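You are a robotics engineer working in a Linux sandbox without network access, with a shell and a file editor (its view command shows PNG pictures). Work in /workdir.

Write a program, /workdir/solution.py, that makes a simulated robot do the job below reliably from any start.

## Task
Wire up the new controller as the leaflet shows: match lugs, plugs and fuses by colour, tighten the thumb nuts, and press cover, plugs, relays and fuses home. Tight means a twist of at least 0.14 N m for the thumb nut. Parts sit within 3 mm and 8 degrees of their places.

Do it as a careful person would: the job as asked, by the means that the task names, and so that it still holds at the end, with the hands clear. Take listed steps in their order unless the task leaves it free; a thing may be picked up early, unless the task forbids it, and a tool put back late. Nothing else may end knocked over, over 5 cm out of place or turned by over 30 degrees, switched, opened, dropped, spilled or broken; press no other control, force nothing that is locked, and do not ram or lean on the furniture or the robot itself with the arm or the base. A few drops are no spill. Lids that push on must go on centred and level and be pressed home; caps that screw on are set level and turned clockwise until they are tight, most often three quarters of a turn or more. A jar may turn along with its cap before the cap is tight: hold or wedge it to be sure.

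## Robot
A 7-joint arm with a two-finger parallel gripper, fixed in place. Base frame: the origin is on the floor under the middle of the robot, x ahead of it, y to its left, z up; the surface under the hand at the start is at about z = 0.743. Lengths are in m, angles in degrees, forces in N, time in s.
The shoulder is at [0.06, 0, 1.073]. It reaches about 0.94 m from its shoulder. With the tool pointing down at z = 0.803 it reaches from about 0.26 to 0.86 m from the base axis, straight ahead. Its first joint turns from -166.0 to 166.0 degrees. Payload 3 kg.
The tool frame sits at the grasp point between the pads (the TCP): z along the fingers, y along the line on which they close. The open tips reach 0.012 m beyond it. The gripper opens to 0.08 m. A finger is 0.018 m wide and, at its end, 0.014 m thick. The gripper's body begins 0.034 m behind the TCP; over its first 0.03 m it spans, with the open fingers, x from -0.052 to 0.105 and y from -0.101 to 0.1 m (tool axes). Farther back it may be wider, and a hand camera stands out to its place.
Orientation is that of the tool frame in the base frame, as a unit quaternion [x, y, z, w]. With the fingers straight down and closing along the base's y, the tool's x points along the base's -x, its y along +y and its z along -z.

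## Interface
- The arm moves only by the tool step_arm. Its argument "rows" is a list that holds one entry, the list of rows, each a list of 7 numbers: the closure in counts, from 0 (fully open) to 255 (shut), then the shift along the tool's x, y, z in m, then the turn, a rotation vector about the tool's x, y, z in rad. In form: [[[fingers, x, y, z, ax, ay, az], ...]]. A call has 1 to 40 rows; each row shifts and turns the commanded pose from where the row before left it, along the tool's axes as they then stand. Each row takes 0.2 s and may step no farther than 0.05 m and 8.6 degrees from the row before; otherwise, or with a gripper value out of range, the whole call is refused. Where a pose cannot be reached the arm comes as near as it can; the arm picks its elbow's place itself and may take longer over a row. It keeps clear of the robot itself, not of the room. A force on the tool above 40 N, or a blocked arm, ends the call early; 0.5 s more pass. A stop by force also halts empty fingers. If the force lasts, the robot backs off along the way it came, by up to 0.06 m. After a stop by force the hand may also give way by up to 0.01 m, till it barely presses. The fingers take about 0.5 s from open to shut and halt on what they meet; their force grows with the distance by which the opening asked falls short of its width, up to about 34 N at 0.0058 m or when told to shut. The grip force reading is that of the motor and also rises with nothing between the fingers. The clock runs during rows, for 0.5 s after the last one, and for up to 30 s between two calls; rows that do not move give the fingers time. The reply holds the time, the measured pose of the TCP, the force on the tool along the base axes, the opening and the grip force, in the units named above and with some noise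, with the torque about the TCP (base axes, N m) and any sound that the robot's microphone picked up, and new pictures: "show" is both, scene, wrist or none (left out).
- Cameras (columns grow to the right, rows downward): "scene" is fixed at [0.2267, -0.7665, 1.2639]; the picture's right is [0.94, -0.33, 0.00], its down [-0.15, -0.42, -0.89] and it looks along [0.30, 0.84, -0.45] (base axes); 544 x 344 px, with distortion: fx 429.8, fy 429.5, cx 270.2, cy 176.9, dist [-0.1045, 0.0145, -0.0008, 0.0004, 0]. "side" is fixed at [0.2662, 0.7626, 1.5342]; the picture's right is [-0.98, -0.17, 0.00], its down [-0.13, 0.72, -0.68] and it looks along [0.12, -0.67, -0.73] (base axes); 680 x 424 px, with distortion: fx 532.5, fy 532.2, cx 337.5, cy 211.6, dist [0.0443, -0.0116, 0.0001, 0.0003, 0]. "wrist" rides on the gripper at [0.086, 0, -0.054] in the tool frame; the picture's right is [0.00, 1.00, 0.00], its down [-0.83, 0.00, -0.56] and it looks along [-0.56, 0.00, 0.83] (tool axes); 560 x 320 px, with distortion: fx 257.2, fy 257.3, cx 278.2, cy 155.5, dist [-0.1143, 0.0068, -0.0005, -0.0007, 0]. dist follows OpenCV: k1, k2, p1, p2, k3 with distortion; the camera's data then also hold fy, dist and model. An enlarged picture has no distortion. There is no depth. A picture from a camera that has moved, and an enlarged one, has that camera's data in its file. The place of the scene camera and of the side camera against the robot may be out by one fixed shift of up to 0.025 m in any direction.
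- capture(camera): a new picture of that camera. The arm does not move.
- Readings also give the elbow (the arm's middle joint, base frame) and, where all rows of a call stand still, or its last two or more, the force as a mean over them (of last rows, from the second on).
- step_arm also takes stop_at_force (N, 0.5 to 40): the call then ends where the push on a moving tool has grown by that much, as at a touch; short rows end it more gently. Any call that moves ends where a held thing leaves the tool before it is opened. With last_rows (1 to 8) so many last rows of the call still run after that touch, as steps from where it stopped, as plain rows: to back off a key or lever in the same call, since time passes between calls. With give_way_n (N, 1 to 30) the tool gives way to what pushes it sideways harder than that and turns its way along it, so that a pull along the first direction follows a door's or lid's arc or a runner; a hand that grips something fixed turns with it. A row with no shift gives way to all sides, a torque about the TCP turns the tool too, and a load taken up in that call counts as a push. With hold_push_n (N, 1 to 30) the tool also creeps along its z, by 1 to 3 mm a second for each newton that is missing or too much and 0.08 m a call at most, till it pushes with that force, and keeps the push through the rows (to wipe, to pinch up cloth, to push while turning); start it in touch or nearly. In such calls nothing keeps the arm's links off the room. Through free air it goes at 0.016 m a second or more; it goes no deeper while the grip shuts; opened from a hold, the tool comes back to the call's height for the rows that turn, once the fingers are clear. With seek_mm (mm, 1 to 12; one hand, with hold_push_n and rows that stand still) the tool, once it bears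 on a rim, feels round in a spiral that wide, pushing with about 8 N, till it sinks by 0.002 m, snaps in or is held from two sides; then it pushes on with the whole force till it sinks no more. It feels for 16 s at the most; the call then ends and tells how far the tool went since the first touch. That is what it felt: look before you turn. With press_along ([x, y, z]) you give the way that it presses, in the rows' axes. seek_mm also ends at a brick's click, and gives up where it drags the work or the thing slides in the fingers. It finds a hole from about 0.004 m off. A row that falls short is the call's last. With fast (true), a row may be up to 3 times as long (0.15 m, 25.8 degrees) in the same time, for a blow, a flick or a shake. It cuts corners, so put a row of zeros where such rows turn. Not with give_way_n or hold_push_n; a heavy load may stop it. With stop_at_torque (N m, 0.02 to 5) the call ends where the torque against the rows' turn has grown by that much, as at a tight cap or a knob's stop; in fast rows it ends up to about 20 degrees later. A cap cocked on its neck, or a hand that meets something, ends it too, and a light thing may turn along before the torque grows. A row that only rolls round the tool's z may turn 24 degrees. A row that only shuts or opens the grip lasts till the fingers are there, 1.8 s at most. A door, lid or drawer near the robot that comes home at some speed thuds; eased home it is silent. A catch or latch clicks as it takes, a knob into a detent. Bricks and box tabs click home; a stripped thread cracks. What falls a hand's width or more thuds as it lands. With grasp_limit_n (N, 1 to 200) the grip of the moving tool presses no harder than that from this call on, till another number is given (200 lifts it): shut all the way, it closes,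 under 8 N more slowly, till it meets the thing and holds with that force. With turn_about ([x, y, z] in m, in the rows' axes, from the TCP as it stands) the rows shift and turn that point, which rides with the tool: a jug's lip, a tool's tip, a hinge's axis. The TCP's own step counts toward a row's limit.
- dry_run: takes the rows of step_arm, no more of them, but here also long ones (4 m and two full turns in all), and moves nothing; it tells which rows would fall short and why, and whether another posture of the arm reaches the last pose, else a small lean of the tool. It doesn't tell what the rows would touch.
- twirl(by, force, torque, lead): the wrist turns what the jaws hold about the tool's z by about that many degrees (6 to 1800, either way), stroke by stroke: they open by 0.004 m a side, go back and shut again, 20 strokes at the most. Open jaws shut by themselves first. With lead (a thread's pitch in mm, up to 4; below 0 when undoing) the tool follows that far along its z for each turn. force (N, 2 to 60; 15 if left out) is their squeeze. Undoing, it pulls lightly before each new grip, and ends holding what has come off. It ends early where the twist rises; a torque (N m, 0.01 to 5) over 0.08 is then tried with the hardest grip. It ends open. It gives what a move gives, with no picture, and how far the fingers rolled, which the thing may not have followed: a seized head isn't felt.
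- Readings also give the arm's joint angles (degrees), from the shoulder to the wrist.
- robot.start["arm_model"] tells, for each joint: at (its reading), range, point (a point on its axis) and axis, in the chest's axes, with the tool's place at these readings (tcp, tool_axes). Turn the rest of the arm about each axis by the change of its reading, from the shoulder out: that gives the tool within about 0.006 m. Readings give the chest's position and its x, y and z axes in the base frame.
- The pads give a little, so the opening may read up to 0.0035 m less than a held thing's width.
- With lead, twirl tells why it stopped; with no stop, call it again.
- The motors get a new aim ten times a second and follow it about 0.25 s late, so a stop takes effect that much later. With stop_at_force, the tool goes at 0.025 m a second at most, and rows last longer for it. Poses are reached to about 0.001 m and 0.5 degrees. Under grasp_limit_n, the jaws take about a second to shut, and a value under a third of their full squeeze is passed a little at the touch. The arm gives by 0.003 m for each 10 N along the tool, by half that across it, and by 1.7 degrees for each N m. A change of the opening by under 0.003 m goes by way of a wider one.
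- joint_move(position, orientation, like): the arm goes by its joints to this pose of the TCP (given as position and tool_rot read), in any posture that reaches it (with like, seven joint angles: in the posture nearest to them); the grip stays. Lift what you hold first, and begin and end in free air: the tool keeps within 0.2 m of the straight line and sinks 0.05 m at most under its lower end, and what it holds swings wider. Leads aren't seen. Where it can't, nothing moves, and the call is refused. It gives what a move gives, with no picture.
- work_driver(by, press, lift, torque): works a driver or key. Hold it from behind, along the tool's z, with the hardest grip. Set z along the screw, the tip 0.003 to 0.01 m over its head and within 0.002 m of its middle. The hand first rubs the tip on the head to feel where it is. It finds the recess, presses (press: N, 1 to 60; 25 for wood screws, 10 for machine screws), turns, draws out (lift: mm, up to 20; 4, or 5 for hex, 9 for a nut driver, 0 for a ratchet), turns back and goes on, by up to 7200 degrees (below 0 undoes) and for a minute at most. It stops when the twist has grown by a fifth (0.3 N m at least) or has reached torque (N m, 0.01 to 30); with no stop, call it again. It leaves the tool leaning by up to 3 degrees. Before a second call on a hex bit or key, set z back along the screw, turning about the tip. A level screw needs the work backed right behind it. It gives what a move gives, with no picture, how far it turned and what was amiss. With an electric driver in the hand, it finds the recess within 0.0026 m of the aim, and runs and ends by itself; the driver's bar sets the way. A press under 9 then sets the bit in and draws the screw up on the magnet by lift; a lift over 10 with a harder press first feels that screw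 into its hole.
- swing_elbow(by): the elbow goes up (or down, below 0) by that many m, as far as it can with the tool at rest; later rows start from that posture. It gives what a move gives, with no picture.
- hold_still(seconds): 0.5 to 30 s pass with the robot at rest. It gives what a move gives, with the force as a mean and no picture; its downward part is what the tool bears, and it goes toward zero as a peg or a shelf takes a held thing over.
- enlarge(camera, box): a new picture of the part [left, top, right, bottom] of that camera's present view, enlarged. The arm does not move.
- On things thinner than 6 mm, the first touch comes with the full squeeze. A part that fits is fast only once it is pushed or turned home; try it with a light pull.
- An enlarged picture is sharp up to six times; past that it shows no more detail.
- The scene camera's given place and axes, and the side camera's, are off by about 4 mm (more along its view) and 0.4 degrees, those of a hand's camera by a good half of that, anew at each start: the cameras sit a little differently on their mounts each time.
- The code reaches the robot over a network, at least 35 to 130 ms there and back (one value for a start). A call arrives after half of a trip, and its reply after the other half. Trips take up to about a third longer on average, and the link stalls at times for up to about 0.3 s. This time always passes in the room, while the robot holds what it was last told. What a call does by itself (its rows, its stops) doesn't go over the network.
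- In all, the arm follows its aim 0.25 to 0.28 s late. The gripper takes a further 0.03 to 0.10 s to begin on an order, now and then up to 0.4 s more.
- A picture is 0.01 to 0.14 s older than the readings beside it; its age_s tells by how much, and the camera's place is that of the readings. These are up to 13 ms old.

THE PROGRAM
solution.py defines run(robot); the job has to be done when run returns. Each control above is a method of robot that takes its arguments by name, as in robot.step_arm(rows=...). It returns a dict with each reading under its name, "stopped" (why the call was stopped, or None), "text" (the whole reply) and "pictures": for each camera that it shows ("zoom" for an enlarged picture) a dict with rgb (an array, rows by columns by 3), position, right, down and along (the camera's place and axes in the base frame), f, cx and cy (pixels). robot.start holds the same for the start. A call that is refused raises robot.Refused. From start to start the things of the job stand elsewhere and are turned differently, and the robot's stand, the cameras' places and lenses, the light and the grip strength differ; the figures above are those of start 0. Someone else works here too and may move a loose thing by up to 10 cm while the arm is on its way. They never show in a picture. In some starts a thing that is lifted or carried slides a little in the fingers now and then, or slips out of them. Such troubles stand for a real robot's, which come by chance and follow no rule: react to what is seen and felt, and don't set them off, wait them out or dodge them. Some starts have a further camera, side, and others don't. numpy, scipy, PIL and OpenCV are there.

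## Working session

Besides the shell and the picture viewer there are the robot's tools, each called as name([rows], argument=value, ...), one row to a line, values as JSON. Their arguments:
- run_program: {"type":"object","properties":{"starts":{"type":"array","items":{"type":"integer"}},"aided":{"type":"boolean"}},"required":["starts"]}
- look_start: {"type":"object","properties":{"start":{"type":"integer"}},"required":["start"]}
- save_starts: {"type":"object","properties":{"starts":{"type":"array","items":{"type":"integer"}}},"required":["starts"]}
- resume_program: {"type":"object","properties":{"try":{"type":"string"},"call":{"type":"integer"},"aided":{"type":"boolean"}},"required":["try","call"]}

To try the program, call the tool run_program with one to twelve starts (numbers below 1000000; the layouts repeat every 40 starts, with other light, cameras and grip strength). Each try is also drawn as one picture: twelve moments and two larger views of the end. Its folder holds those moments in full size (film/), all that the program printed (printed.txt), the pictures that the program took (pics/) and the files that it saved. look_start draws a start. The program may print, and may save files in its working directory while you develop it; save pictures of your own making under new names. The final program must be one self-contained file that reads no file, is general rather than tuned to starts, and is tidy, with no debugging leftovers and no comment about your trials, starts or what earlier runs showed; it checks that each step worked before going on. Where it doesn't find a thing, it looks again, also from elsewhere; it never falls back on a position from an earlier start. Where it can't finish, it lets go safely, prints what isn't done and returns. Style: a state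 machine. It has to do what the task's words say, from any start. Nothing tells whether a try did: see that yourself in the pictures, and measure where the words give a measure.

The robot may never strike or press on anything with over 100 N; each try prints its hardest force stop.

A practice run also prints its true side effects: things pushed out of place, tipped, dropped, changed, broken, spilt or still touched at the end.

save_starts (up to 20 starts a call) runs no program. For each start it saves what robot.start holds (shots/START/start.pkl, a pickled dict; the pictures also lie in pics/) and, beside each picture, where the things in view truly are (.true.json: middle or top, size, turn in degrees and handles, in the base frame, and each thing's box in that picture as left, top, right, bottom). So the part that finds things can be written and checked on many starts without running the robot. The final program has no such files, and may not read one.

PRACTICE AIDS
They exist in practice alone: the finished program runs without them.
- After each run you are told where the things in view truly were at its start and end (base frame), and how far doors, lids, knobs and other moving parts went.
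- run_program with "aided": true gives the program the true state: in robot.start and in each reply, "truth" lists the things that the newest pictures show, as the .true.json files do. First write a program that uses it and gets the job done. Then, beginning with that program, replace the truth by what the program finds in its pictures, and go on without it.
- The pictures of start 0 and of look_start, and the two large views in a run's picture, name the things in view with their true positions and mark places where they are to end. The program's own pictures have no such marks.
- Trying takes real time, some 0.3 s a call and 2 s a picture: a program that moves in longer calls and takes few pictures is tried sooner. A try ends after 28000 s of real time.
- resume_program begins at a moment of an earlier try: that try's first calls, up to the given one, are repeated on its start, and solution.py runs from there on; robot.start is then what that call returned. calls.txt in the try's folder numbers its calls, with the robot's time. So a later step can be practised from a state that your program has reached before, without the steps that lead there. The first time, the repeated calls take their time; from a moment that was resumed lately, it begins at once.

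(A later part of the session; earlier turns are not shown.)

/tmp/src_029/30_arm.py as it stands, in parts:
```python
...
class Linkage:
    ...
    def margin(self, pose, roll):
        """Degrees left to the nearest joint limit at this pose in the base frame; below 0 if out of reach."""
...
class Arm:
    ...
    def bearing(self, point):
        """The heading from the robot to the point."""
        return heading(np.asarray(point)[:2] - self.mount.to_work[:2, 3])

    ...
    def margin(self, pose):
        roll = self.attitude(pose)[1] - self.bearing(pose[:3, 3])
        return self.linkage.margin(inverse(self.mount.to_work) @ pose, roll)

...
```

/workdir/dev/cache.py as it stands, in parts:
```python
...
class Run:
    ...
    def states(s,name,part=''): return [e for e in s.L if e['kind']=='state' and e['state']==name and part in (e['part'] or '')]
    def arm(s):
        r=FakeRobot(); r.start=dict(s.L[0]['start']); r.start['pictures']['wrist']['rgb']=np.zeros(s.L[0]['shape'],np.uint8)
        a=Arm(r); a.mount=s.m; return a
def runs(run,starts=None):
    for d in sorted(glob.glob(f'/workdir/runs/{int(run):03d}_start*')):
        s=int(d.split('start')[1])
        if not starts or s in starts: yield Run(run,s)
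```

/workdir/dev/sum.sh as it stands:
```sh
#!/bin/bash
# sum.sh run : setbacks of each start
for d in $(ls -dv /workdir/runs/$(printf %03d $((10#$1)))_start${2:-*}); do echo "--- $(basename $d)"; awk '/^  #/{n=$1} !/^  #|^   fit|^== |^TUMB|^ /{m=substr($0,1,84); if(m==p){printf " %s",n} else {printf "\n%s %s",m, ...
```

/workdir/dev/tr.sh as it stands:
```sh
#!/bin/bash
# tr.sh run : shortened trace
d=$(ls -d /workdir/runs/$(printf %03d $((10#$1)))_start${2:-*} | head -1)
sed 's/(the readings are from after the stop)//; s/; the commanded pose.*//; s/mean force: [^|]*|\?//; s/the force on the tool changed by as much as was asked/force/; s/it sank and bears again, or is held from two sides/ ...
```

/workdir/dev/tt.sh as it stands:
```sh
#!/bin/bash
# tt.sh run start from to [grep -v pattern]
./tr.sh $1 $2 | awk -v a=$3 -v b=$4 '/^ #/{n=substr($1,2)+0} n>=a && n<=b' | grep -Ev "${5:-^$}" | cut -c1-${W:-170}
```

run_program(starts=[136,137,138,139,142,149,150,152,153,154,155,156])

```text
start 136: the program ran to its end; ended at 1520 s after 840 calls; force stops 1, the hardest at 40 N; side effects: none; picture: runs/029_start136/film.png
truly, at the start (base frame, m): red power lug middle [0.472, 0.47, 0.748], turned 104.0 degrees; yellow power lug middle [0.437, 0.51, 0.748], turned -51.0 degrees; green power lug middle [0.404, 0.489, 0.748], turned -47.0 degrees; blue power lug middle [0.42, 0.415, 0.748], turned -46.0 degrees; black power lug middle [0.402, 0.37, 0.748], turned -42.0 degrees; thumb nut middle [0.142, 0.388, 0.75], turned -148.0 degrees; thumb nut middle [0.172, 0.431, 0.75], turned 74.0 degrees; thumb nut middle [0.207, 0.343, 0.75], turned -37.0 degrees; thumb nut middle [0.254, 0.323, 0.75], turned -18.0 degrees; thumb nut middle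 [0.313, 0.233, 0.75], turned -60.0 degrees; terminal cover middle [0.378, 0.666, 0.752], turned 70.0 degrees; white throttle plug middle [0.691, 0.185, 0.749], turned 43.0 degrees; orange hall plug middle [0.756, 0.172, 0.749], turned 44.0 degrees; purple brake plug middle [0.796, 0.226, 0.749], turned 48.0 degrees; power relay middle [0.224, 0.533, 0.754], turned -126.0 degrees; power relay middle [0.252, 0.412, 0.765], turned -45.0 degrees
truly, at the end (base frame, m): red power lug middle [0.396, 0.303, 0.761], turned 47.0 degrees; yellow power lug middle [0.425, 0.273, 0.761], turned 46.0 degrees; green power lug middle [0.455, 0.243, 0.761], turned 45.0 degrees; blue power lug middle [0.485, 0.213, 0.761], turned 44.0 degrees; black power lug middle [0.515, 0.183, 0.761], turned 43.0 degrees; thumb nut middle [0.412, 0.26, 0.772], turned -39.0 degrees; thumb nut middle [0.442, 0.23, 0.772], turned 85.0 degrees; thumb nut middle [0.472, 0.2, 0.772], turned -92.0 degrees; thumb nut middle [0.383, 0.289, 0.772], turned 93.0 degrees; thumb nut middle [0.501, 0.17, 0.772], turned 86.0 degrees; terminal cover middle [0.442, 0.23, 0.777], turned -45.0 degrees; white throttle plug middle [0.593, 0.172, 0.758], turned -45.0 degrees; orange hall plug middle [0.62, 0.145, 0.758], turned -45.0 degrees; purple brake plug middle [0.647, 0.118, 0.758], turned -45.0 degrees; power relay middle [0.566, 0.05, 0.774], turned -44.0 degrees; power relay middle [0.525, 0.089, 0.775], turned -45.0 degrees

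start 137: the program ran to its end; ended at 1480 s after 899 calls; force stops 2, the hardest at 40 N; side effects: none; picture: runs/029_start137/film.png
truly, at the start (base frame, m): red power lug middle [0.459, 0.633, 0.748], turned 44.0 degrees; yellow power lug middle [0.371, 0.618, 0.748], turned -39.0 degrees; green power lug middle [0.367, 0.568, 0.748], turned -39.0 degrees; blue power lug middle [0.341, 0.536, 0.748], turned -44.0 degrees; black power lug middle [0.377, 0.469, 0.748], turned -50.0 degrees; thumb nut middle [0.155, 0.505, 0.75], turned -46.0 degrees; thumb nut middle [0.107, 0.488, 0.75], turned 22.0 degrees; thumb nut middle [0.184, 0.469, 0.75], turned 12.0 degrees; thumb nut middle [0.197, 0.419, 0.75], turned -58.0 degrees; thumb nut middle [0.247, 0.363, 0.75], turned -11.0 degrees; terminal cover middle [0.339, 0.754, 0.752], turned 31.0 degrees; white throttle plug middle [0.662, 0.28, 0.749], turned 39.0 degrees; orange hall plug middle [0.72, 0.282, 0.749], turned 47.0 degrees; purple brake plug middle [0.752, 0.309, 0.749], turned 41.0 degrees; power relay middle [0.234, 0.626, 0.76], turned -21.0 degrees; power relay middle [0.223, 0.589, 0.755], turned 152.0 degrees
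truly, at the end (base frame, m): red power lug middle [0.361, 0.409, 0.761], turned 48.0 degrees; yellow power lug middle [0.367, 0.373, 0.766], turned 44.0 degrees; green power lug middle [0.419, 0.349, 0.761], turned 46.0 degrees; blue power lug middle [0.449, 0.32, 0.761], turned 45.0 degrees; black power lug middle [0.479, 0.29, 0.761], turned 44.0 degrees; thumb nut middle [0.466, 0.276, 0.772], turned -121.0 degrees; thumb nut middle [0.407, 0.336, 0.772], turned 87.0 degrees; thumb nut middle [0.436, 0.306, 0.772], turned 93.0 degrees; thumb nut middle [0.197, 0.419, 0.75], turned -58.0 degrees; thumb nut middle [0.347, 0.395, 0.772], turned 159.0 degrees; terminal cover middle [0.407, 0.336, 0.777], turned 135.0 degrees; white throttle plug middle [0.558, 0.278, 0.758], turned -45.0 degrees; orange hall plug middle [0.585, 0.251, 0.758], turned -44.0 degrees; purple brake plug middle [0.612, 0.224, 0.759], turned -45.0 degrees; power relay middle [0.53, 0.156, 0.774], turned -44.0 degrees; power relay middle [0.491, 0.196, 0.775], turned -46.0 degrees

start 138: the program ran to its end; ended at 1612 s after 871 calls; force stops 0; side effects: none; picture: runs/029_start138/film.png
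truly, at the start (base frame, m): red power lug middle [0.584, -0.402, 0.748], turned -160.0 degrees; yellow power lug middle [0.554, -0.292, 0.749], turned -158.0 degrees; green power lug middle [0.474, -0.285, 0.748], turned -137.0 degrees; blue power lug middle [0.432, -0.259, 0.748], turned -131.0 degrees; black power lug middle [0.401, -0.237, 0.748], turned -137.0 degrees; thumb nut middle [0.422, -0.014, 0.75], turned -163.0 degrees; thumb nut middle [0.381, -0.035, 0.75], turned -172.0 degrees; thumb nut middle [0.352, -0.074, 0.75], turned -135.0 degrees; thumb nut middle [0.337, -0.114, 0.75], turned -135.0 degrees; thumb nut middle [0.3, -0.086, 0.75], turned 124.0 degrees; terminal cover middle [0.632, -0.187, 0.752], turned -67.0 degrees; white throttle plug middle [0.161, -0.565, 0.749], turned -49.0 degrees; orange hall plug middle [0.188, -0.594, 0.749], turned -47.0 degrees; purple brake plug middle [0.205, -0.63, 0.749], turned -40.0 degrees; power relay middle [0.453, -0.071, 0.765], turned -135.0 degrees; power relay middle [0.412, -0.111, 0.765], turned -135.0 degrees
truly, at the end (base frame, m): red power lug middle [0.304, -0.255, 0.761], turned -42.0 degrees; yellow power lug middle [0.276, -0.282, 0.761], turned -35.0 degrees; green power lug middle [0.245, -0.311, 0.762], turned -35.0 degrees; blue power lug middle [0.215, -0.341, 0.763], turned -35.0 degrees; black power lug middle [0.185, -0.371, 0.764], turned -39.0 degrees; thumb nut middle [0.289, -0.241, 0.772], turned -137.0 degrees; thumb nut middle [0.38, -0.034, 0.75], turned -172.0 degrees; thumb nut middle [0.352, -0.074, 0.75], turned -135.0 degrees; thumb nut middle [0.339, -0.113, 0.75], turned -134.0 degrees; thumb nut middle [0.3, -0.086, 0.75], turned 124.0 degrees; terminal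 cover middle [0.23, -0.301, 0.777], turned -135.0 degrees; white throttle plug middle [0.172, -0.452, 0.758], turned -135.0 degrees; orange hall plug middle [0.145, -0.479, 0.759], turned -135.0 degrees; purple brake plug middle [0.118, -0.506, 0.758], turned -135.0 degrees; power relay middle [0.09, -0.384, 0.774], turned -136.0 degrees; power relay middle [0.049, -0.424, 0.774], turned -135.0 degrees

start 139: the program ran to its end; ended at 1762 s after 1028 calls; force stops 2, the hardest at 48 N; side effects: none; picture: runs/029_start139/film.png
truly, at the start (base frame, m): red power lug middle [0.297, 0.518, 0.75], turned -37.0 degrees; yellow power lug middle [0.26, 0.564, 0.749], turned -50.0 degrees; green power lug middle [0.32, 0.472, 0.748], turned -139.0 degrees; blue power lug middle [0.293, 0.421, 0.75], turned 47.0 degrees; black power lug middle [0.26, 0.44, 0.748], turned -42.0 degrees; thumb nut middle [0.002, 0.47, 0.75], turned -30.0 degrees; thumb nut middle [0.04, 0.448, 0.75], turned -46.0 degrees; thumb nut middle [0.081, 0.43, 0.75], turned -56.0 degrees; thumb nut middle [0.113, 0.405, 0.75], turned -45.0 degrees; thumb nut middle [0.125, 0.357, 0.75], turned -34.0 degrees; terminal cover middle [0.182, 0.702, 0.752], turned 44.0 degrees; white throttle plug middle [0.559, 0.241, 0.749], turned 37.0 degrees; orange hall plug middle [0.606, 0.249, 0.749], turned 46.0 degrees; purple brake plug middle [0.659, 0.288, 0.749], turned 47.0 degrees; power relay middle [0.092, 0.587, 0.755], turned -29.0 degrees; power relay middle [0.111, 0.483, 0.765], turned -45.0 degrees
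truly, at the end (base frame, m): red power lug middle [0.256, 0.373, 0.761], turned 41.0 degrees; yellow power lug middle [0.284, 0.344, 0.761], turned 48.0 degrees; green power lug middle [0.313, 0.314, 0.761], turned 46.0 degrees; blue power lug middle [0.406, 0.314, 0.752], turned 76.0 degrees; black power lug middle [0.373, 0.254, 0.761], turned 44.0 degrees; thumb nut middle [0.002, 0.47, 0.75], turned -30.0 degrees; thumb nut middle [0.301, 0.301, 0.772], turned 72.0 degrees; thumb nut middle [0.36, 0.241, 0.772], turned 118.0 degrees; thumb nut middle [0.271, 0.33, 0.772], turned 87.0 degrees; thumb nut middle [0.241, 0.36, 0.772], turned 179.0 degrees; terminal cover middle [0.301, 0.301, 0.777], turned 135.0 degrees; white throttle plug middle [0.452, 0.243, 0.758], turned -44.0 degrees; orange hall plug middle [0.479, 0.216, 0.758], turned -45.0 degrees; purple brake plug middle [0.506, 0.189, 0.758], turned -45.0 degrees; power relay middle [0.424, 0.12, 0.775], turned -45.0 degrees; power relay middle [0.384, 0.16, 0.775], turned -45.0 degrees

start 142: the program ran to its end; ended at 1403 s after 778 calls; force stops 0; side effects: none; picture: runs/029_start142/film.png
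truly, at the start (base frame, m): red power lug middle [0.402, 0.541, 0.748], turned 102.0 degrees; yellow power lug middle [0.452, 0.578, 0.749], turned 8.0 degrees; green power lug middle [0.358, 0.537, 0.748], turned -39.0 degrees; blue power lug middle [0.352, 0.478, 0.748], turned -51.0 degrees; black power lug middle [0.314, 0.453, 0.748], turned -52.0 degrees; thumb nut middle [0.069, 0.473, 0.75], turned 165.0 degrees; thumb nut middle [0.099, 0.436, 0.75], turned -51.0 degrees; thumb nut middle [0.131, 0.411, 0.75], turned -39.0 degrees; thumb nut middle [0.175, 0.392, 0.75], turned -52.0 degrees; thumb nut middle [0.194, 0.357, 0.75], turned -41.0 degrees; terminal cover middle [0.28, 0.664, 0.752], turned 44.0 degrees; white throttle plug middle [0.61, 0.226, 0.749], turned 43.0 degrees; orange hall plug middle [0.655, 0.246, 0.749], turned 48.0 degrees; purple brake plug middle [0.672, 0.286, 0.749], turned 49.0 degrees; power relay middle [0.146, 0.605, 0.754], turned 87.0 degrees; power relay middle [0.182, 0.483, 0.765], turned -45.0 degrees
truly, at the end (base frame, m): red power lug middle [0.326, 0.374, 0.761], turned 47.0 degrees; yellow power lug middle [0.355, 0.344, 0.761], turned 46.0 degrees; green power lug middle [0.384, 0.314, 0.761], turned 45.0 degrees; blue power lug middle [0.413, 0.284, 0.761], turned 46.0 degrees; black power lug middle [0.443, 0.255, 0.761], turned 48.0 degrees; thumb nut middle [0.312, 0.36, 0.772], turned -121.0 degrees; thumb nut middle [0.371, 0.301, 0.772], turned 45.0 degrees; thumb nut middle [0.401, 0.271, 0.772], turned 147.0 degrees; thumb nut middle [0.431, 0.241, 0.772], turned -103.0 degrees; thumb nut middle [0.342, 0.33, 0.772], turned 126.0 degrees; terminal cover middle [0.371, 0.301, 0.777], turned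 135.0 degrees; white throttle plug middle [0.523, 0.242, 0.759], turned -45.0 degrees; orange hall plug middle [0.549, 0.216, 0.759], turned -45.0 degrees; purple brake plug middle [0.577, 0.189, 0.759], turned -45.0 degrees; power relay middle [0.495, 0.12, 0.774], turned -44.0 degrees; power relay middle [0.454, 0.16, 0.775], turned -45.0 degrees

start 149: the program ran to its end; ended at 1479 s after 819 calls; force stops 0; side effects: none; picture: runs/029_start149/film.png
truly, at the start (base frame, m): red power lug middle [0.375, 0.587, 0.749], turned 5.0 degrees; yellow power lug middle [0.336, 0.538, 0.748], turned -38.0 degrees; green power lug middle [0.299, 0.494, 0.748], turned -43.0 degrees; blue power lug middle [0.269, 0.468, 0.748], turned -43.0 degrees; black power lug middle [0.355, 0.369, 0.749], turned 113.0 degrees; thumb nut middle [0.054, 0.398, 0.75], turned 33.0 degrees; thumb nut middle [0.052, 0.457, 0.75], turned -55.0 degrees; thumb nut middle [0.167, 0.333, 0.75], turned -33.0 degrees; thumb nut middle [0.126, 0.356, 0.75], turned -50.0 degrees; thumb nut middle [0.184, 0.274, 0.75], turned 66.0 degrees; terminal cover middle [0.211, 0.658, 0.752], turned -7.0 degrees; white throttle plug middle [0.573, 0.195, 0.749], turned 40.0 degrees; orange hall plug middle [0.616, 0.243, 0.749], turned 41.0 degrees; purple brake plug middle [0.688, 0.259, 0.749], turned 43.0 degrees; power relay middle [0.074, 0.551, 0.754], turned 128.0 degrees; power relay middle [0.16, 0.542, 0.76], turned -106.0 degrees
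truly, at the end (base frame, m): red power lug middle [0.29, 0.339, 0.761], turned 47.0 degrees; yellow power lug middle [0.319, 0.308, 0.761], turned 47.0 degrees; green power lug middle [0.349, 0.278, 0.761], turned 47.0 degrees; blue power lug middle [0.379, 0.249, 0.761], turned 47.0 degrees; black power lug middle [0.409, 0.22, 0.761], turned 46.0 degrees; thumb nut middle [0.276, 0.325, 0.772], turned 95.0 degrees; thumb nut middle [0.395, 0.206, 0.772], turned -14.0 degrees; thumb nut middle [0.306, 0.295, 0.772], turned -14.0 degrees; thumb nut middle [0.366, 0.235, 0.772], turned -99.0 degrees; thumb nut middle [0.336, 0.265, 0.772], turned 9.0 degrees; terminal cover middle [0.336, 0.265, 0.777], turned 135.0 degrees; white throttle plug middle [0.487, 0.207, 0.758], turned -46.0 degrees; orange hall plug middle [0.514, 0.181, 0.759], turned -44.0 degrees; purple brake plug middle [0.541, 0.153, 0.758], turned -45.0 degrees; power relay middle [0.459, 0.084, 0.775], turned -45.0 degrees; power relay middle [0.42, 0.125, 0.775], turned -45.0 degrees

start 150: the program ran to its end; ended at 1485 s after 847 calls; force stops 0; side effects: none; picture: runs/029_start150/film.png
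truly, at the start (base frame, m): red power lug middle [0.521, 0.528, 0.748], turned 53.0 degrees; yellow power lug middle [0.41, 0.513, 0.748], turned -37.0 degrees; green power lug middle [0.413, 0.448, 0.748], turned -46.0 degrees; blue power lug middle [0.394, 0.398, 0.748], turned -45.0 degrees; black power lug middle [0.448, 0.322, 0.748], turned 160.0 degrees; thumb nut middle [0.171, 0.411, 0.75], turned 47.0 degrees; thumb nut middle [0.137, 0.392, 0.75], turned 40.0 degrees; thumb nut middle [0.192, 0.348, 0.75], turned -60.0 degrees; thumb nut middle [0.25, 0.32, 0.75], turned -55.0 degrees; thumb nut middle [0.319, 0.193, 0.75], turned -110.0 degrees; terminal cover middle [0.348, 0.593, 0.752], turned 46.0 degrees; white throttle plug middle [0.688, 0.171, 0.749], turned 45.0 degrees; orange hall plug middle [0.724, 0.185, 0.749], turned 45.0 degrees; purple brake plug middle [0.777, 0.248, 0.749], turned 48.0 degrees; power relay middle [0.235, 0.494, 0.754], turned -115.0 degrees; power relay middle [0.252, 0.412, 0.765], turned -45.0 degrees
truly, at the end (base frame, m): red power lug middle [0.396, 0.303, 0.761], turned 48.0 degrees; yellow power lug middle [0.425, 0.273, 0.761], turned 46.0 degrees; green power lug middle [0.454, 0.243, 0.761], turned 47.0 degrees; blue power lug middle [0.485, 0.214, 0.761], turned 48.0 degrees; black power lug middle [0.514, 0.184, 0.761], turned 48.0 degrees; thumb nut middle [0.501, 0.17, 0.772], turned -42.0 degrees; thumb nut middle [0.383, 0.289, 0.772], turned 125.0 degrees; thumb nut middle [0.472, 0.2, 0.772], turned 89.0 degrees; thumb nut middle [0.442, 0.23, 0.772], turned -66.0 degrees; thumb nut middle [0.412, 0.26, 0.772], turned -110.0 degrees; terminal cover middle [0.442, 0.23, 0.777], turned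 -45.0 degrees; white throttle plug middle [0.593, 0.173, 0.759], turned -44.0 degrees; orange hall plug middle [0.62, 0.146, 0.758], turned -44.0 degrees; purple brake plug middle [0.647, 0.119, 0.758], turned -45.0 degrees; power relay middle [0.566, 0.05, 0.774], turned -44.0 degrees; power relay middle [0.525, 0.09, 0.774], turned -45.0 degrees

start 152: the program ran to its end; ended at 1483 s after 770 calls; force stops 0; side effects: none; picture: runs/029_start152/film.png
truly, at the start (base frame, m): red power lug middle [0.702, 0.101, 0.748], turned -86.0 degrees; yellow power lug middle [0.657, 0.114, 0.748], turned -91.0 degrees; green power lug middle [0.622, 0.079, 0.748], turned -92.0 degrees; blue power lug middle [0.581, 0.074, 0.748], turned -92.0 degrees; black power lug middle [0.542, 0.028, 0.748], turned -88.0 degrees; thumb nut middle [0.405, 0.206, 0.75], turned -89.0 degrees; thumb nut middle [0.367, 0.209, 0.75], turned 173.0 degrees; thumb nut middle [0.363, 0.163, 0.75], turned -80.0 degrees; thumb nut middle [0.388, 0.063, 0.75], turned 177.0 degrees; thumb nut middle [0.377, -0.037, 0.75], turned 51.0 degrees; terminal cover middle [0.662, 0.218, 0.752], turned 4.0 degrees; white throttle plug middle [0.614, -0.315, 0.749], turned -4.0 degrees; orange hall plug middle [0.657, -0.32, 0.749], turned -6.0 degrees; purple brake plug middle [0.733, -0.351, 0.749], turned -1.0 degrees; power relay middle [0.486, 0.29, 0.754], turned 39.0 degrees; power relay middle [0.47, 0.163, 0.765], turned -90.0 degrees
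truly, at the end (base frame, m): red power lug middle [0.494, -0.016, 0.761], turned 2.0 degrees; yellow power lug middle [0.493, -0.057, 0.761], turned 1.0 degrees; green power lug middle [0.493, -0.099, 0.761], turned 1.0 degrees; blue power lug middle [0.493, -0.142, 0.761], turned 1.0 degrees; black power lug middle [0.493, -0.184, 0.761], turned -1.0 degrees; thumb nut middle [0.475, -0.184, 0.772], turned 3.0 degrees; thumb nut middle [0.475, -0.058, 0.772], turned 117.0 degrees; thumb nut middle [0.475, -0.1, 0.772], turned 19.0 degrees; thumb nut middle [0.475, -0.142, 0.772], turned -134.0 degrees; thumb nut middle [0.475, -0.016, 0.772], turned -137.0 degrees; terminal cover middle [0.475, -0.1, 0.777], turned -90.0 degrees; white throttle plug middle [0.541, -0.247, 0.759], turned -90.0 degrees; orange hall plug middle [0.541, -0.285, 0.759], turned -89.0 degrees; purple brake plug middle [0.542, -0.324, 0.759], turned -90.0 degrees; power relay middle [0.435, -0.315, 0.775], turned -90.0 degrees; power relay middle [0.434, -0.258, 0.775], turned -90.0 degrees

start 153: the program ran to its end; ended at 1830 s after 1008 calls; force stops 1, the hardest at 40 N; side effects: none; picture: runs/029_start153/film.png
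truly, at the start (base frame, m): red power lug middle [0.353, 0.55, 0.749], turned -160.0 degrees; yellow power lug middle [0.328, 0.648, 0.748], turned -48.0 degrees; green power lug middle [0.303, 0.557, 0.748], turned -46.0 degrees; blue power lug middle [0.286, 0.525, 0.748], turned -44.0 degrees; black power lug middle [0.284, 0.481, 0.748], turned -46.0 degrees; thumb nut middle [0.036, 0.541, 0.75], turned 49.0 degrees; thumb nut middle [0.098, 0.483, 0.75], turned -145.0 degrees; thumb nut middle [0.076, 0.447, 0.75], turned 161.0 degrees; thumb nut middle [0.162, 0.406, 0.75], turned -35.0 degrees; thumb nut middle [0.111, 0.403, 0.75], turned 51.0 degrees; terminal cover middle [0.237, 0.68, 0.752], turned 43.0 degrees; white throttle plug middle [0.6, 0.251, 0.749], turned 39.0 degrees; orange hall plug middle [0.623, 0.299, 0.749], turned 49.0 degrees; purple brake plug middle [0.669, 0.335, 0.749], turned 48.0 degrees; power relay middle [0.077, 0.593, 0.76], turned -91.0 degrees; power relay middle [0.146, 0.518, 0.765], turned -45.0 degrees
truly, at the end (base frame, m): red power lug middle [0.314, 0.473, 0.751], turned 24.0 degrees; yellow power lug middle [0.32, 0.378, 0.761], turned 46.0 degrees; green power lug middle [0.349, 0.349, 0.761], turned 45.0 degrees; blue power lug middle [0.378, 0.319, 0.761], turned 45.0 degrees; black power lug middle [0.408, 0.289, 0.761], turned 45.0 degrees; thumb nut middle [0.036, 0.541, 0.75], turned 49.0 degrees; thumb nut middle [0.336, 0.336, 0.772], turned -62.0 degrees; thumb nut middle [0.306, 0.366, 0.772], turned 125.0 degrees; thumb nut middle [0.395, 0.276, 0.772], turned 140.0 degrees; thumb nut middle [0.366, 0.306, 0.772], turned 115.0 degrees; terminal cover middle [0.336, 0.336, 0.777], turned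 135.0 degrees; white throttle plug middle [0.487, 0.278, 0.759], turned -45.0 degrees; orange hall plug middle [0.514, 0.252, 0.759], turned -43.0 degrees; purple brake plug middle [0.541, 0.224, 0.758], turned -45.0 degrees; power relay middle [0.459, 0.155, 0.775], turned -45.0 degrees; power relay middle [0.419, 0.195, 0.775], turned -45.0 degrees

start 154: the program ran to its end; ended at 1378 s after 722 calls; force stops 0; side effects: none; picture: runs/029_start154/film.png
truly, at the start (base frame, m): red power lug middle [0.421, 0.575, 0.749], turned 167.0 degrees; yellow power lug middle [0.344, 0.533, 0.748], turned -39.0 degrees; green power lug middle [0.307, 0.492, 0.748], turned -46.0 degrees; blue power lug middle [0.298, 0.44, 0.748], turned -42.0 degrees; black power lug middle [0.284, 0.407, 0.748], turned -45.0 degrees; thumb nut middle [0.06, 0.458, 0.75], turned -50.0 degrees; thumb nut middle [0.065, 0.379, 0.75], turned -136.0 degrees; thumb nut middle [0.116, 0.331, 0.75], turned -85.0 degrees; thumb nut middle [0.134, 0.373, 0.75], turned -57.0 degrees; thumb nut middle [0.169, 0.301, 0.75], turned 127.0 degrees; terminal cover middle [0.194, 0.647, 0.752], turned -168.0 degrees; white throttle plug middle [0.606, 0.187, 0.749], turned 40.0 degrees; orange hall plug middle [0.644, 0.218, 0.749], turned 44.0 degrees; purple brake plug middle [0.698, 0.265, 0.749], turned 46.0 degrees; power relay middle [0.106, 0.488, 0.765], turned -45.0 degrees; power relay middle [0.091, 0.422, 0.76], turned -93.0 degrees
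truly, at the end (base frame, m): red power lug middle [0.29, 0.339, 0.761], turned 45.0 degrees; yellow power lug middle [0.319, 0.308, 0.761], turned 47.0 degrees; green power lug middle [0.349, 0.278, 0.761], turned 46.0 degrees; blue power lug middle [0.378, 0.249, 0.761], turned 48.0 degrees; black power lug middle [0.409, 0.218, 0.761], turned 41.0 degrees; thumb nut middle [0.306, 0.295, 0.772], turned 150.0 degrees; thumb nut middle [0.276, 0.325, 0.772], turned 23.0 degrees; thumb nut middle [0.336, 0.265, 0.772], turned -40.0 degrees; thumb nut middle [0.366, 0.235, 0.772], turned 96.0 degrees; thumb nut middle [0.395, 0.206, 0.772], turned 54.0 degrees; terminal cover middle [0.336, 0.265, 0.777], turned 135.0 degrees; white throttle plug middle [0.487, 0.208, 0.758], turned -45.0 degrees; orange hall plug middle [0.514, 0.181, 0.758], turned -43.0 degrees; purple brake plug middle [0.541, 0.154, 0.758], turned -45.0 degrees; power relay middle [0.419, 0.125, 0.775], turned -45.0 degrees; power relay middle [0.459, 0.085, 0.775], turned -45.0 degrees

start 155: the program ran to its end; ended at 1564 s after 836 calls; force stops 0; side effects: none; picture: runs/029_start155/film.png
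truly, at the start (base frame, m): red power lug middle [0.403, 0.58, 0.749], turned 49.0 degrees; yellow power lug middle [0.38, 0.617, 0.749], turned -47.0 degrees; green power lug middle [0.354, 0.58, 0.748], turned -50.0 degrees; blue power lug middle [0.348, 0.536, 0.748], turned -42.0 degrees; black power lug middle [0.38, 0.458, 0.748], turned -49.0 degrees; thumb nut middle [0.123, 0.521, 0.75], turned -49.0 degrees; thumb nut middle [0.154, 0.496, 0.75], turned -23.0 degrees; thumb nut middle [0.167, 0.452, 0.75], turned -55.0 degrees; thumb nut middle [0.206, 0.418, 0.75], turned -42.0 degrees; thumb nut middle [0.244, 0.404, 0.75], turned -45.0 degrees; terminal cover middle [0.314, 0.674, 0.752], turned 47.0 degrees; white throttle plug middle [0.65, 0.295, 0.749], turned 44.0 degrees; orange hall plug middle [0.702, 0.295, 0.749], turned 43.0 degrees; purple brake plug middle [0.746, 0.35, 0.749], turned 39.0 degrees; power relay middle [0.177, 0.559, 0.765], turned -45.0 degrees; power relay middle [0.217, 0.518, 0.765], turned -45.0 degrees
truly, at the end (base frame, m): red power lug middle [0.361, 0.409, 0.761], turned 47.0 degrees; yellow power lug middle [0.39, 0.379, 0.761], turned 46.0 degrees; green power lug middle [0.419, 0.349, 0.761], turned 46.0 degrees; blue power lug middle [0.45, 0.319, 0.761], turned 47.0 degrees; black power lug middle [0.479, 0.289, 0.761], turned 45.0 degrees; thumb nut middle [0.407, 0.336, 0.772], turned -13.0 degrees; thumb nut middle [0.377, 0.366, 0.772], turned -65.0 degrees; thumb nut middle [0.436, 0.306, 0.772], turned 18.0 degrees; thumb nut middle [0.347, 0.395, 0.772], turned 25.0 degrees; thumb nut middle [0.466, 0.276, 0.772], turned 34.0 degrees; terminal cover middle [0.407, 0.336, 0.777], turned -45.0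 degrees; white throttle plug middle [0.558, 0.278, 0.758], turned -45.0 degrees; orange hall plug middle [0.585, 0.252, 0.759], turned -45.0 degrees; purple brake plug middle [0.612, 0.225, 0.758], turned -45.0 degrees; power relay middle [0.49, 0.195, 0.775], turned -45.0 degrees; power relay middle [0.53, 0.155, 0.775], turned -45.0 degrees

start 156: the program ran to its end; ended at 1539 s after 845 calls; force stops 0; side effects: none; picture: runs/029_start156/film.png
truly, at the start (base frame, m): red power lug middle [0.402, 0.611, 0.748], turned 102.0 degrees; yellow power lug middle [0.345, 0.642, 0.748], turned -45.0 degrees; green power lug middle [0.337, 0.598, 0.748], turned -50.0 degrees; blue power lug middle [0.297, 0.586, 0.749], turned -39.0 degrees; black power lug middle [0.339, 0.52, 0.748], turned -48.0 degrees; thumb nut middle [0.077, 0.573, 0.75], turned -18.0 degrees; thumb nut middle [0.098, 0.528, 0.75], turned -66.0 degrees; thumb nut middle [0.209, 0.464, 0.75], turned -55.0 degrees; thumb nut middle [0.159, 0.479, 0.75], turned 111.0 degrees; thumb nut middle [0.202, 0.397, 0.75], turned -167.0 degrees; terminal cover middle [0.241, 0.74, 0.752], turned -164.0 degrees; white throttle plug middle [0.643, 0.283, 0.749], turned 37.0 degrees; orange hall plug middle [0.658, 0.344, 0.749], turned 42.0 degrees; purple brake plug middle [0.726, 0.36, 0.749], turned 37.0 degrees; power relay middle [0.141, 0.594, 0.765], turned -45.0 degrees; power relay middle [0.182, 0.554, 0.765], turned -45.0 degrees
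truly, at the end (base frame, m): red power lug middle [0.326, 0.445, 0.761], turned 47.0 degrees; yellow power lug middle [0.354, 0.414, 0.761], turned 47.0 degrees; green power lug middle [0.384, 0.384, 0.761], turned 46.0 degrees; blue power lug middle [0.415, 0.355, 0.761], turned 43.0 degrees; black power lug middle [0.444, 0.324, 0.761], turned 43.0 degrees; thumb nut middle [0.312, 0.431, 0.772], turned 28.0 degrees; thumb nut middle [0.371, 0.371, 0.772], turned 19.0 degrees; thumb nut middle [0.342, 0.401, 0.772], turned 79.0 degrees; thumb nut middle [0.401, 0.342, 0.772], turned -157.0 degrees; thumb nut middle [0.431, 0.312, 0.772], turned -24.0 degrees; terminal cover middle [0.371, 0.371, 0.777], turned -45.0 degrees; white throttle plug middle [0.522, 0.314, 0.758], turned -45.0 degrees; orange hall plug middle [0.549, 0.287, 0.759], turned -45.0 degrees; purple brake plug middle [0.576, 0.26, 0.758], turned -45.0 degrees; power relay middle [0.455, 0.231, 0.774], turned -44.0 degrees; power relay middle [0.495, 0.191, 0.775], turned -45.0 degrees
```

```bash
cd /workdir/dev; ./sum.sh 29
```

```text
--- 029_start136
nut yellow: it is no longer where it was seen #339
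white plug: the fingers meet something beside it #531 #553
white plug: there was no room to grip it #569
green fuse: there was no room to grip it #730
The controller is wired up. #840
--- 029_start137
yellow lug: it is not home yet #153
yellow lug: the fingers do not hold it as planned #158
yellow lug: it is not home yet #168
yellow lug: the fingers do not hold it as planned #175
SKIPPED yellow lug #178
cover: it is not home yet #607
The controller is wired up. #899
--- 029_start138
nut black: the arm fell short of its goal #136 #141 #177 #182 #228 #233
SKIPPED nut black stud #241
nut blue: the arm fell short of its goal #257 #262 #301 #306 #327
SKIPPED nut blue stud #329
nut green: the arm fell short of its goal #344 #349 #375 #380 #417 #422
SKIPPED nut green stud #430
nut yellow: the arm fell short of its goal #449 #454 #482 #487 #519 #524
SKIPPED nut yellow stud #532
nut red: the arm fell short of its goal #549 #554
The controller is wired up. #871
--- 029_start139
blue lug: the fingers do not hold it as planned #89
blue lug: stopped in row 6: the force on the tool changed by as much as was asked; t #144
blue lug: the fingers meet something beside it #205 #240
blue lug: there was no room to grip it #260
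SKIPPED blue lug #262
yellow lug: the red lug is in the way #307
white plug: the fingers meet something beside it #712
green fuse: the fingers meet something beside it #900 #925
The controller is wired up. #1028
--- 029_start142
green fuse: the fingers do not hold it as planned #677
The controller is wired up. #778
--- 029_start149
The controller is wired up. #819
--- 029_start150
yellow lug: it is not home yet #145
The controller is wired up. #847
--- 029_start152
The controller is wired up. #770
--- 029_start153
green lug: the red lug is in the way #49
red lug: stopped in row 23: the force on the tool changed by as much as was asked; t #70
red lug: stopped in row 10: the force on the tool changed by as much as was asked; t #125
red lug: it is not home yet #152
red lug: it is no longer where it was seen #154
red lug: there was no room to grip it #361
SKIPPED red lug #363
yellow lug: it is not home yet #371
nut yellow: it is no longer where it was seen #636
cover: it does not go in #766 #793
The controller is wired up. #1008
--- 029_start154
The controller is wired up. #722
--- 029_start155
yellow lug: the red lug is in the way #76
white plug: the fingers do not hold it as planned #603
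white plug: the fingers meet something beside it #626
white plug: there was no room to grip it #638
The controller is wired up. #836
--- 029_start156
yellow lug: it is not home yet #117
green fuse: stopped in row 24: the held thing left the tool; the commanded pose is n #777
The controller is wired up. #845
```

```bash
cd /workdir/dev; W=260 ./tt.sh 29 138 126 142 'fit|view'; python - <<'EOF'
from cache import *
R=Run(29,138); a=R.arm()
for e in R.L:
    if e['kind']=='move' and 130<=e['n']<=141: print(e['n'],e['reply']['joint angles'],np.round(a.margin(e['aim'])))
print(a.linkage.limits, a.bearing((0,-84,0)))
EOF
```

```text
 #126 t259 look<approach p[-57.2 208. 70. ] y34 l0 d[-0.5 0.3 -0.4] F[0.2 -0.3 -0. ] w29.9/0 
== pick_up thumb nut on the black stud (after call 127, cpu 24)
 #128 t260 settle<reach_down p[-56. 208.2 35. ] y34 l0 d[0.8 0.3 -0.9] F[-1.1 0.1 -0.4] w29.9/0 
 #129 t261 settle<reach_down p[-57.4 208. 36.4] y34 l0 d[-0.5 0.1 0.5] F[0. 0. -0.6] w29.9/0 
 #130 t262 touch<reach_down p[-56.3 207.8 21.1] y34 l0 d[0.5 -0.1 0. ] F[-0. 0.4 -0.2] w29.9/0 
 #131 t263 pick_up p[-56.2 207.7 21.4] y34 l0 d[0.6 -0.2 0.3] F[0. -0. 0.4] w19.2/32 
 #132 t265 pick_up p[-56.8 208. 52.6] y34 l0 d[-0. 0.1 1.5] F[0.5 -0.1 -0.1] w19.4/32 
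 #133 t270 travel<carry p[-0.1 -83.9 61.7] y-0 l0 d[-0.6 0.2 0.1] F[-0.4 0.4 0. ] w19.4/32 
== put_in thumb nut on the black stud (after call 134, cpu 24)
 #135 t275 travel<start_thread p[0. -82.5 59.4] y128 l0 d[0.4 1.2 1.8] F[0.8 0.1 -0.6] w19.4/32 out of reach, approached as far as the arm can: row 18 (row 18: joint 1, 7 at its end (1 is at the shoulder); short by 0.001 m and 5.0 degrees)
 #136 t275 travel<start_thread p[-0.4 -81.5 60.3] y129 l1 d[0. 2.2 2.7] F[-0.4 0.1 -0.2] w19.4/32 out of reach, approached as far as the arm can: row 1 (row 1: joint 1, 7 at its end (1 is at the shoulder); short by 0.002 m and 6.0 degrees)
thumb nut on the black stud: the arm fell short of its goal
== recover thumb nut on the black stud (after call 136, cpu 24)
 #137 t276 recover p[0.2 -81.5 70.3] y129 l1 d[0.6 -0.1 -0. ] F[-0.5 -0.4 -0.9] w19.4/32 
 #138 t281 travel<carry p[1. -84.2 61.9] y0 l0 d[0.5 -0.1 0.3] F[1.4 0.4 -0.3] w19.4/32 
== put_in thumb nut on the black stud (after call 139, cpu 25)
 #140 t286 travel<start_thread p[1.2 -83. 59.4] y127 l1 d[1.7 0.7 1.8] F[-1.8 -0.4 0.3] w19.4/32 out of reach, approached as far as the arm can: row 18 (row 18: joint 1, 7 at its end (1 is at the shoulder); short by 0.002 m and 6.0 degrees)
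 #141 t287 travel<start_thread p[0.8 -81.8 60.4] y128 l1 d[1.3 1.9 2.8] F[0.1 0.3 1.2] w19.4/32 out of reach, approached as far as the arm can: row 1 (row 1: joint 1, 7 at its end (1 is at the shoulder); short by 0.002 m and 6.0 degrees)
thumb nut on the black stud: the arm fell short of its goal
== recover thumb nut on the black stud (after call 141, cpu 25)
 #142 t288 recover p[1.5 -80.7 69.9] y128 l1 d[0.7 1.1 -0.5] F[0.5 0.4 -0.6] w19.4/32 
== put_back thumb nut on the black stud (after call 142, cpu 25)
130 [-129.4, -28.3, 128.8, 160.5, 88.3, 21.9, -74.1] 24.0
131 [-129.4, -28.3, 128.7, 160.5, 88.2, 21.8, -74.0] 24.0
132 [-120.5, -18.5, 117.1, 165.4, 71.2, 17.5, -61.5] 22.0
133 [-163.6, -49.0, 106.5, 151.9, 80.5, 47.1, -80.5] 35.0
135 [-163.8, -48.7, 107.2, 152.0, 80.8, 46.2, -208.5] 28.0
136 [-163.6, -48.1, 107.2, 152.1, 79.6, 45.7, -208.6] 28.0
137 [-161.8, -47.5, 104.7, 152.6, 77.6, 46.2, -207.4] 34.0
138 [-161.3, -56.9, 104.4, 151.4, 84.6, 54.9, -82.0] 35.0
140 [-163.7, -49.1, 107.2, 152.0, 81.9, 46.2, -208.2] 26.0
141 [-163.7, -47.9, 107.3, 152.2, 81.1, 45.2, -208.9] 26.0
[[-164.  164.]
 [ -99.   99.]
 [-164.  164.]
 [   6.  194.]
 [-164.  164.]
 [ -33.  179.]
 [-209.  119.]] -19.625151835228277
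```

```bash
cd /workdir/dev; python - <<'EOF'
from cache import *
K="joints allow a turn about the tool's z of"
R=Run(29,138); a=R.arm()
for e in R.L:
    if e['kind']=='move' and 130<=e['n']<=138: print(e['n'],e['reply'].get(K))
for R in runs(29):
    M=[e for e in R.L if e['kind']=='move']
    o=[]
    for s in R.states('put_in','nut')[:6]:
        e=[m for m in M if m['n']<=s['n']][-1]; j=e['reply']['joint angles']; o.append(f"{j[0]:.0f},{j[2]:.0f},{j[6]:.0f}{[int(x) for x in e['reply'].get(K,[])]}")
    print(R.start,sum(K in e['reply'] for e in M),len(M),' '.join(o))
EOF
```

```text
130 [190.0, -130.0]
131 [190.0, -130.0]
132 [180.0, -170.0]
133 [200.0, -120.0]
135 [320.0, 0.0]
136 [320.0, 0.0]
137 [320.0, 0.0]
138 [200.0, -120.0]
136 654 656 -3,21,-8[190, -230] -84,118,-64[180, -170] 6,22,-0[180, -240] -80,125,-48[170, -190] -77,128,-42[170, -190]
137 686 688 -17,46,21[170, -240] -11,45,26[170, -250] 27,15,9[160, -250] 31,20,24[150, -260]
138 643 644 -164,106,-80[200, -120] -161,104,-82[200, -120] -156,101,-82[200, -120] -156,101,-82[200, -120] -155,101,-82[200, -120] -156,101,-82[200, -120]
139 787 796 10,24,8[170, -250] 16,29,26[160, -260] 33,20,26[150, -270] 26,32,39[150, -280]
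142 627 630 -76,119,-57[180, -180] -79,127,-45[170, -190] -71,125,-42[170, -190] -71,129,-32[160, -200] -60,124,-31[160, -210]
149 651 654 -74,118,-58[180, -180] 32,5,-4[170, -250] 82,-32,-22[170, -250] 124,-62,-40[160, -260] 118,-51,-25[160, -270]
150 680 682 33,-10,-31[190, -230] 19,6,-16[180, -230] 60,-24,-32[180, -240] 78,-35,-34[170, -250] 62,-17,-13[170, -250]
152 617 619 -56,27,-5[190, -230] -25,5,-15[180, -230] -29,13,-5[180, -240] 34,-35,-33[170, -250] 39,-34,-26[170, -250]
153 777 780 2,31,17[170, -250] -67,122,-43[170, -190] -64,123,-36[160, -200] -54,119,-34[150, -210]
154 576 580 36,-4,-16[180, -240] -5,36,15[170, -250] 22,18,9[170, -250] 28,19,15[160, -260] 27,24,29[150, -270]
155 671 673 -4,34,13[170, -240] -11,45,27[170, -250] 28,14,9[160, -250] 57,-7,-0[160, -260] 41,11,17[150, -260]
156 694 695 28,10,3[170, -250] 5,35,26[160, -250] 31,17,17[160, -260] 22,29,30[150, -260] 45,13,23[150, -270]
```

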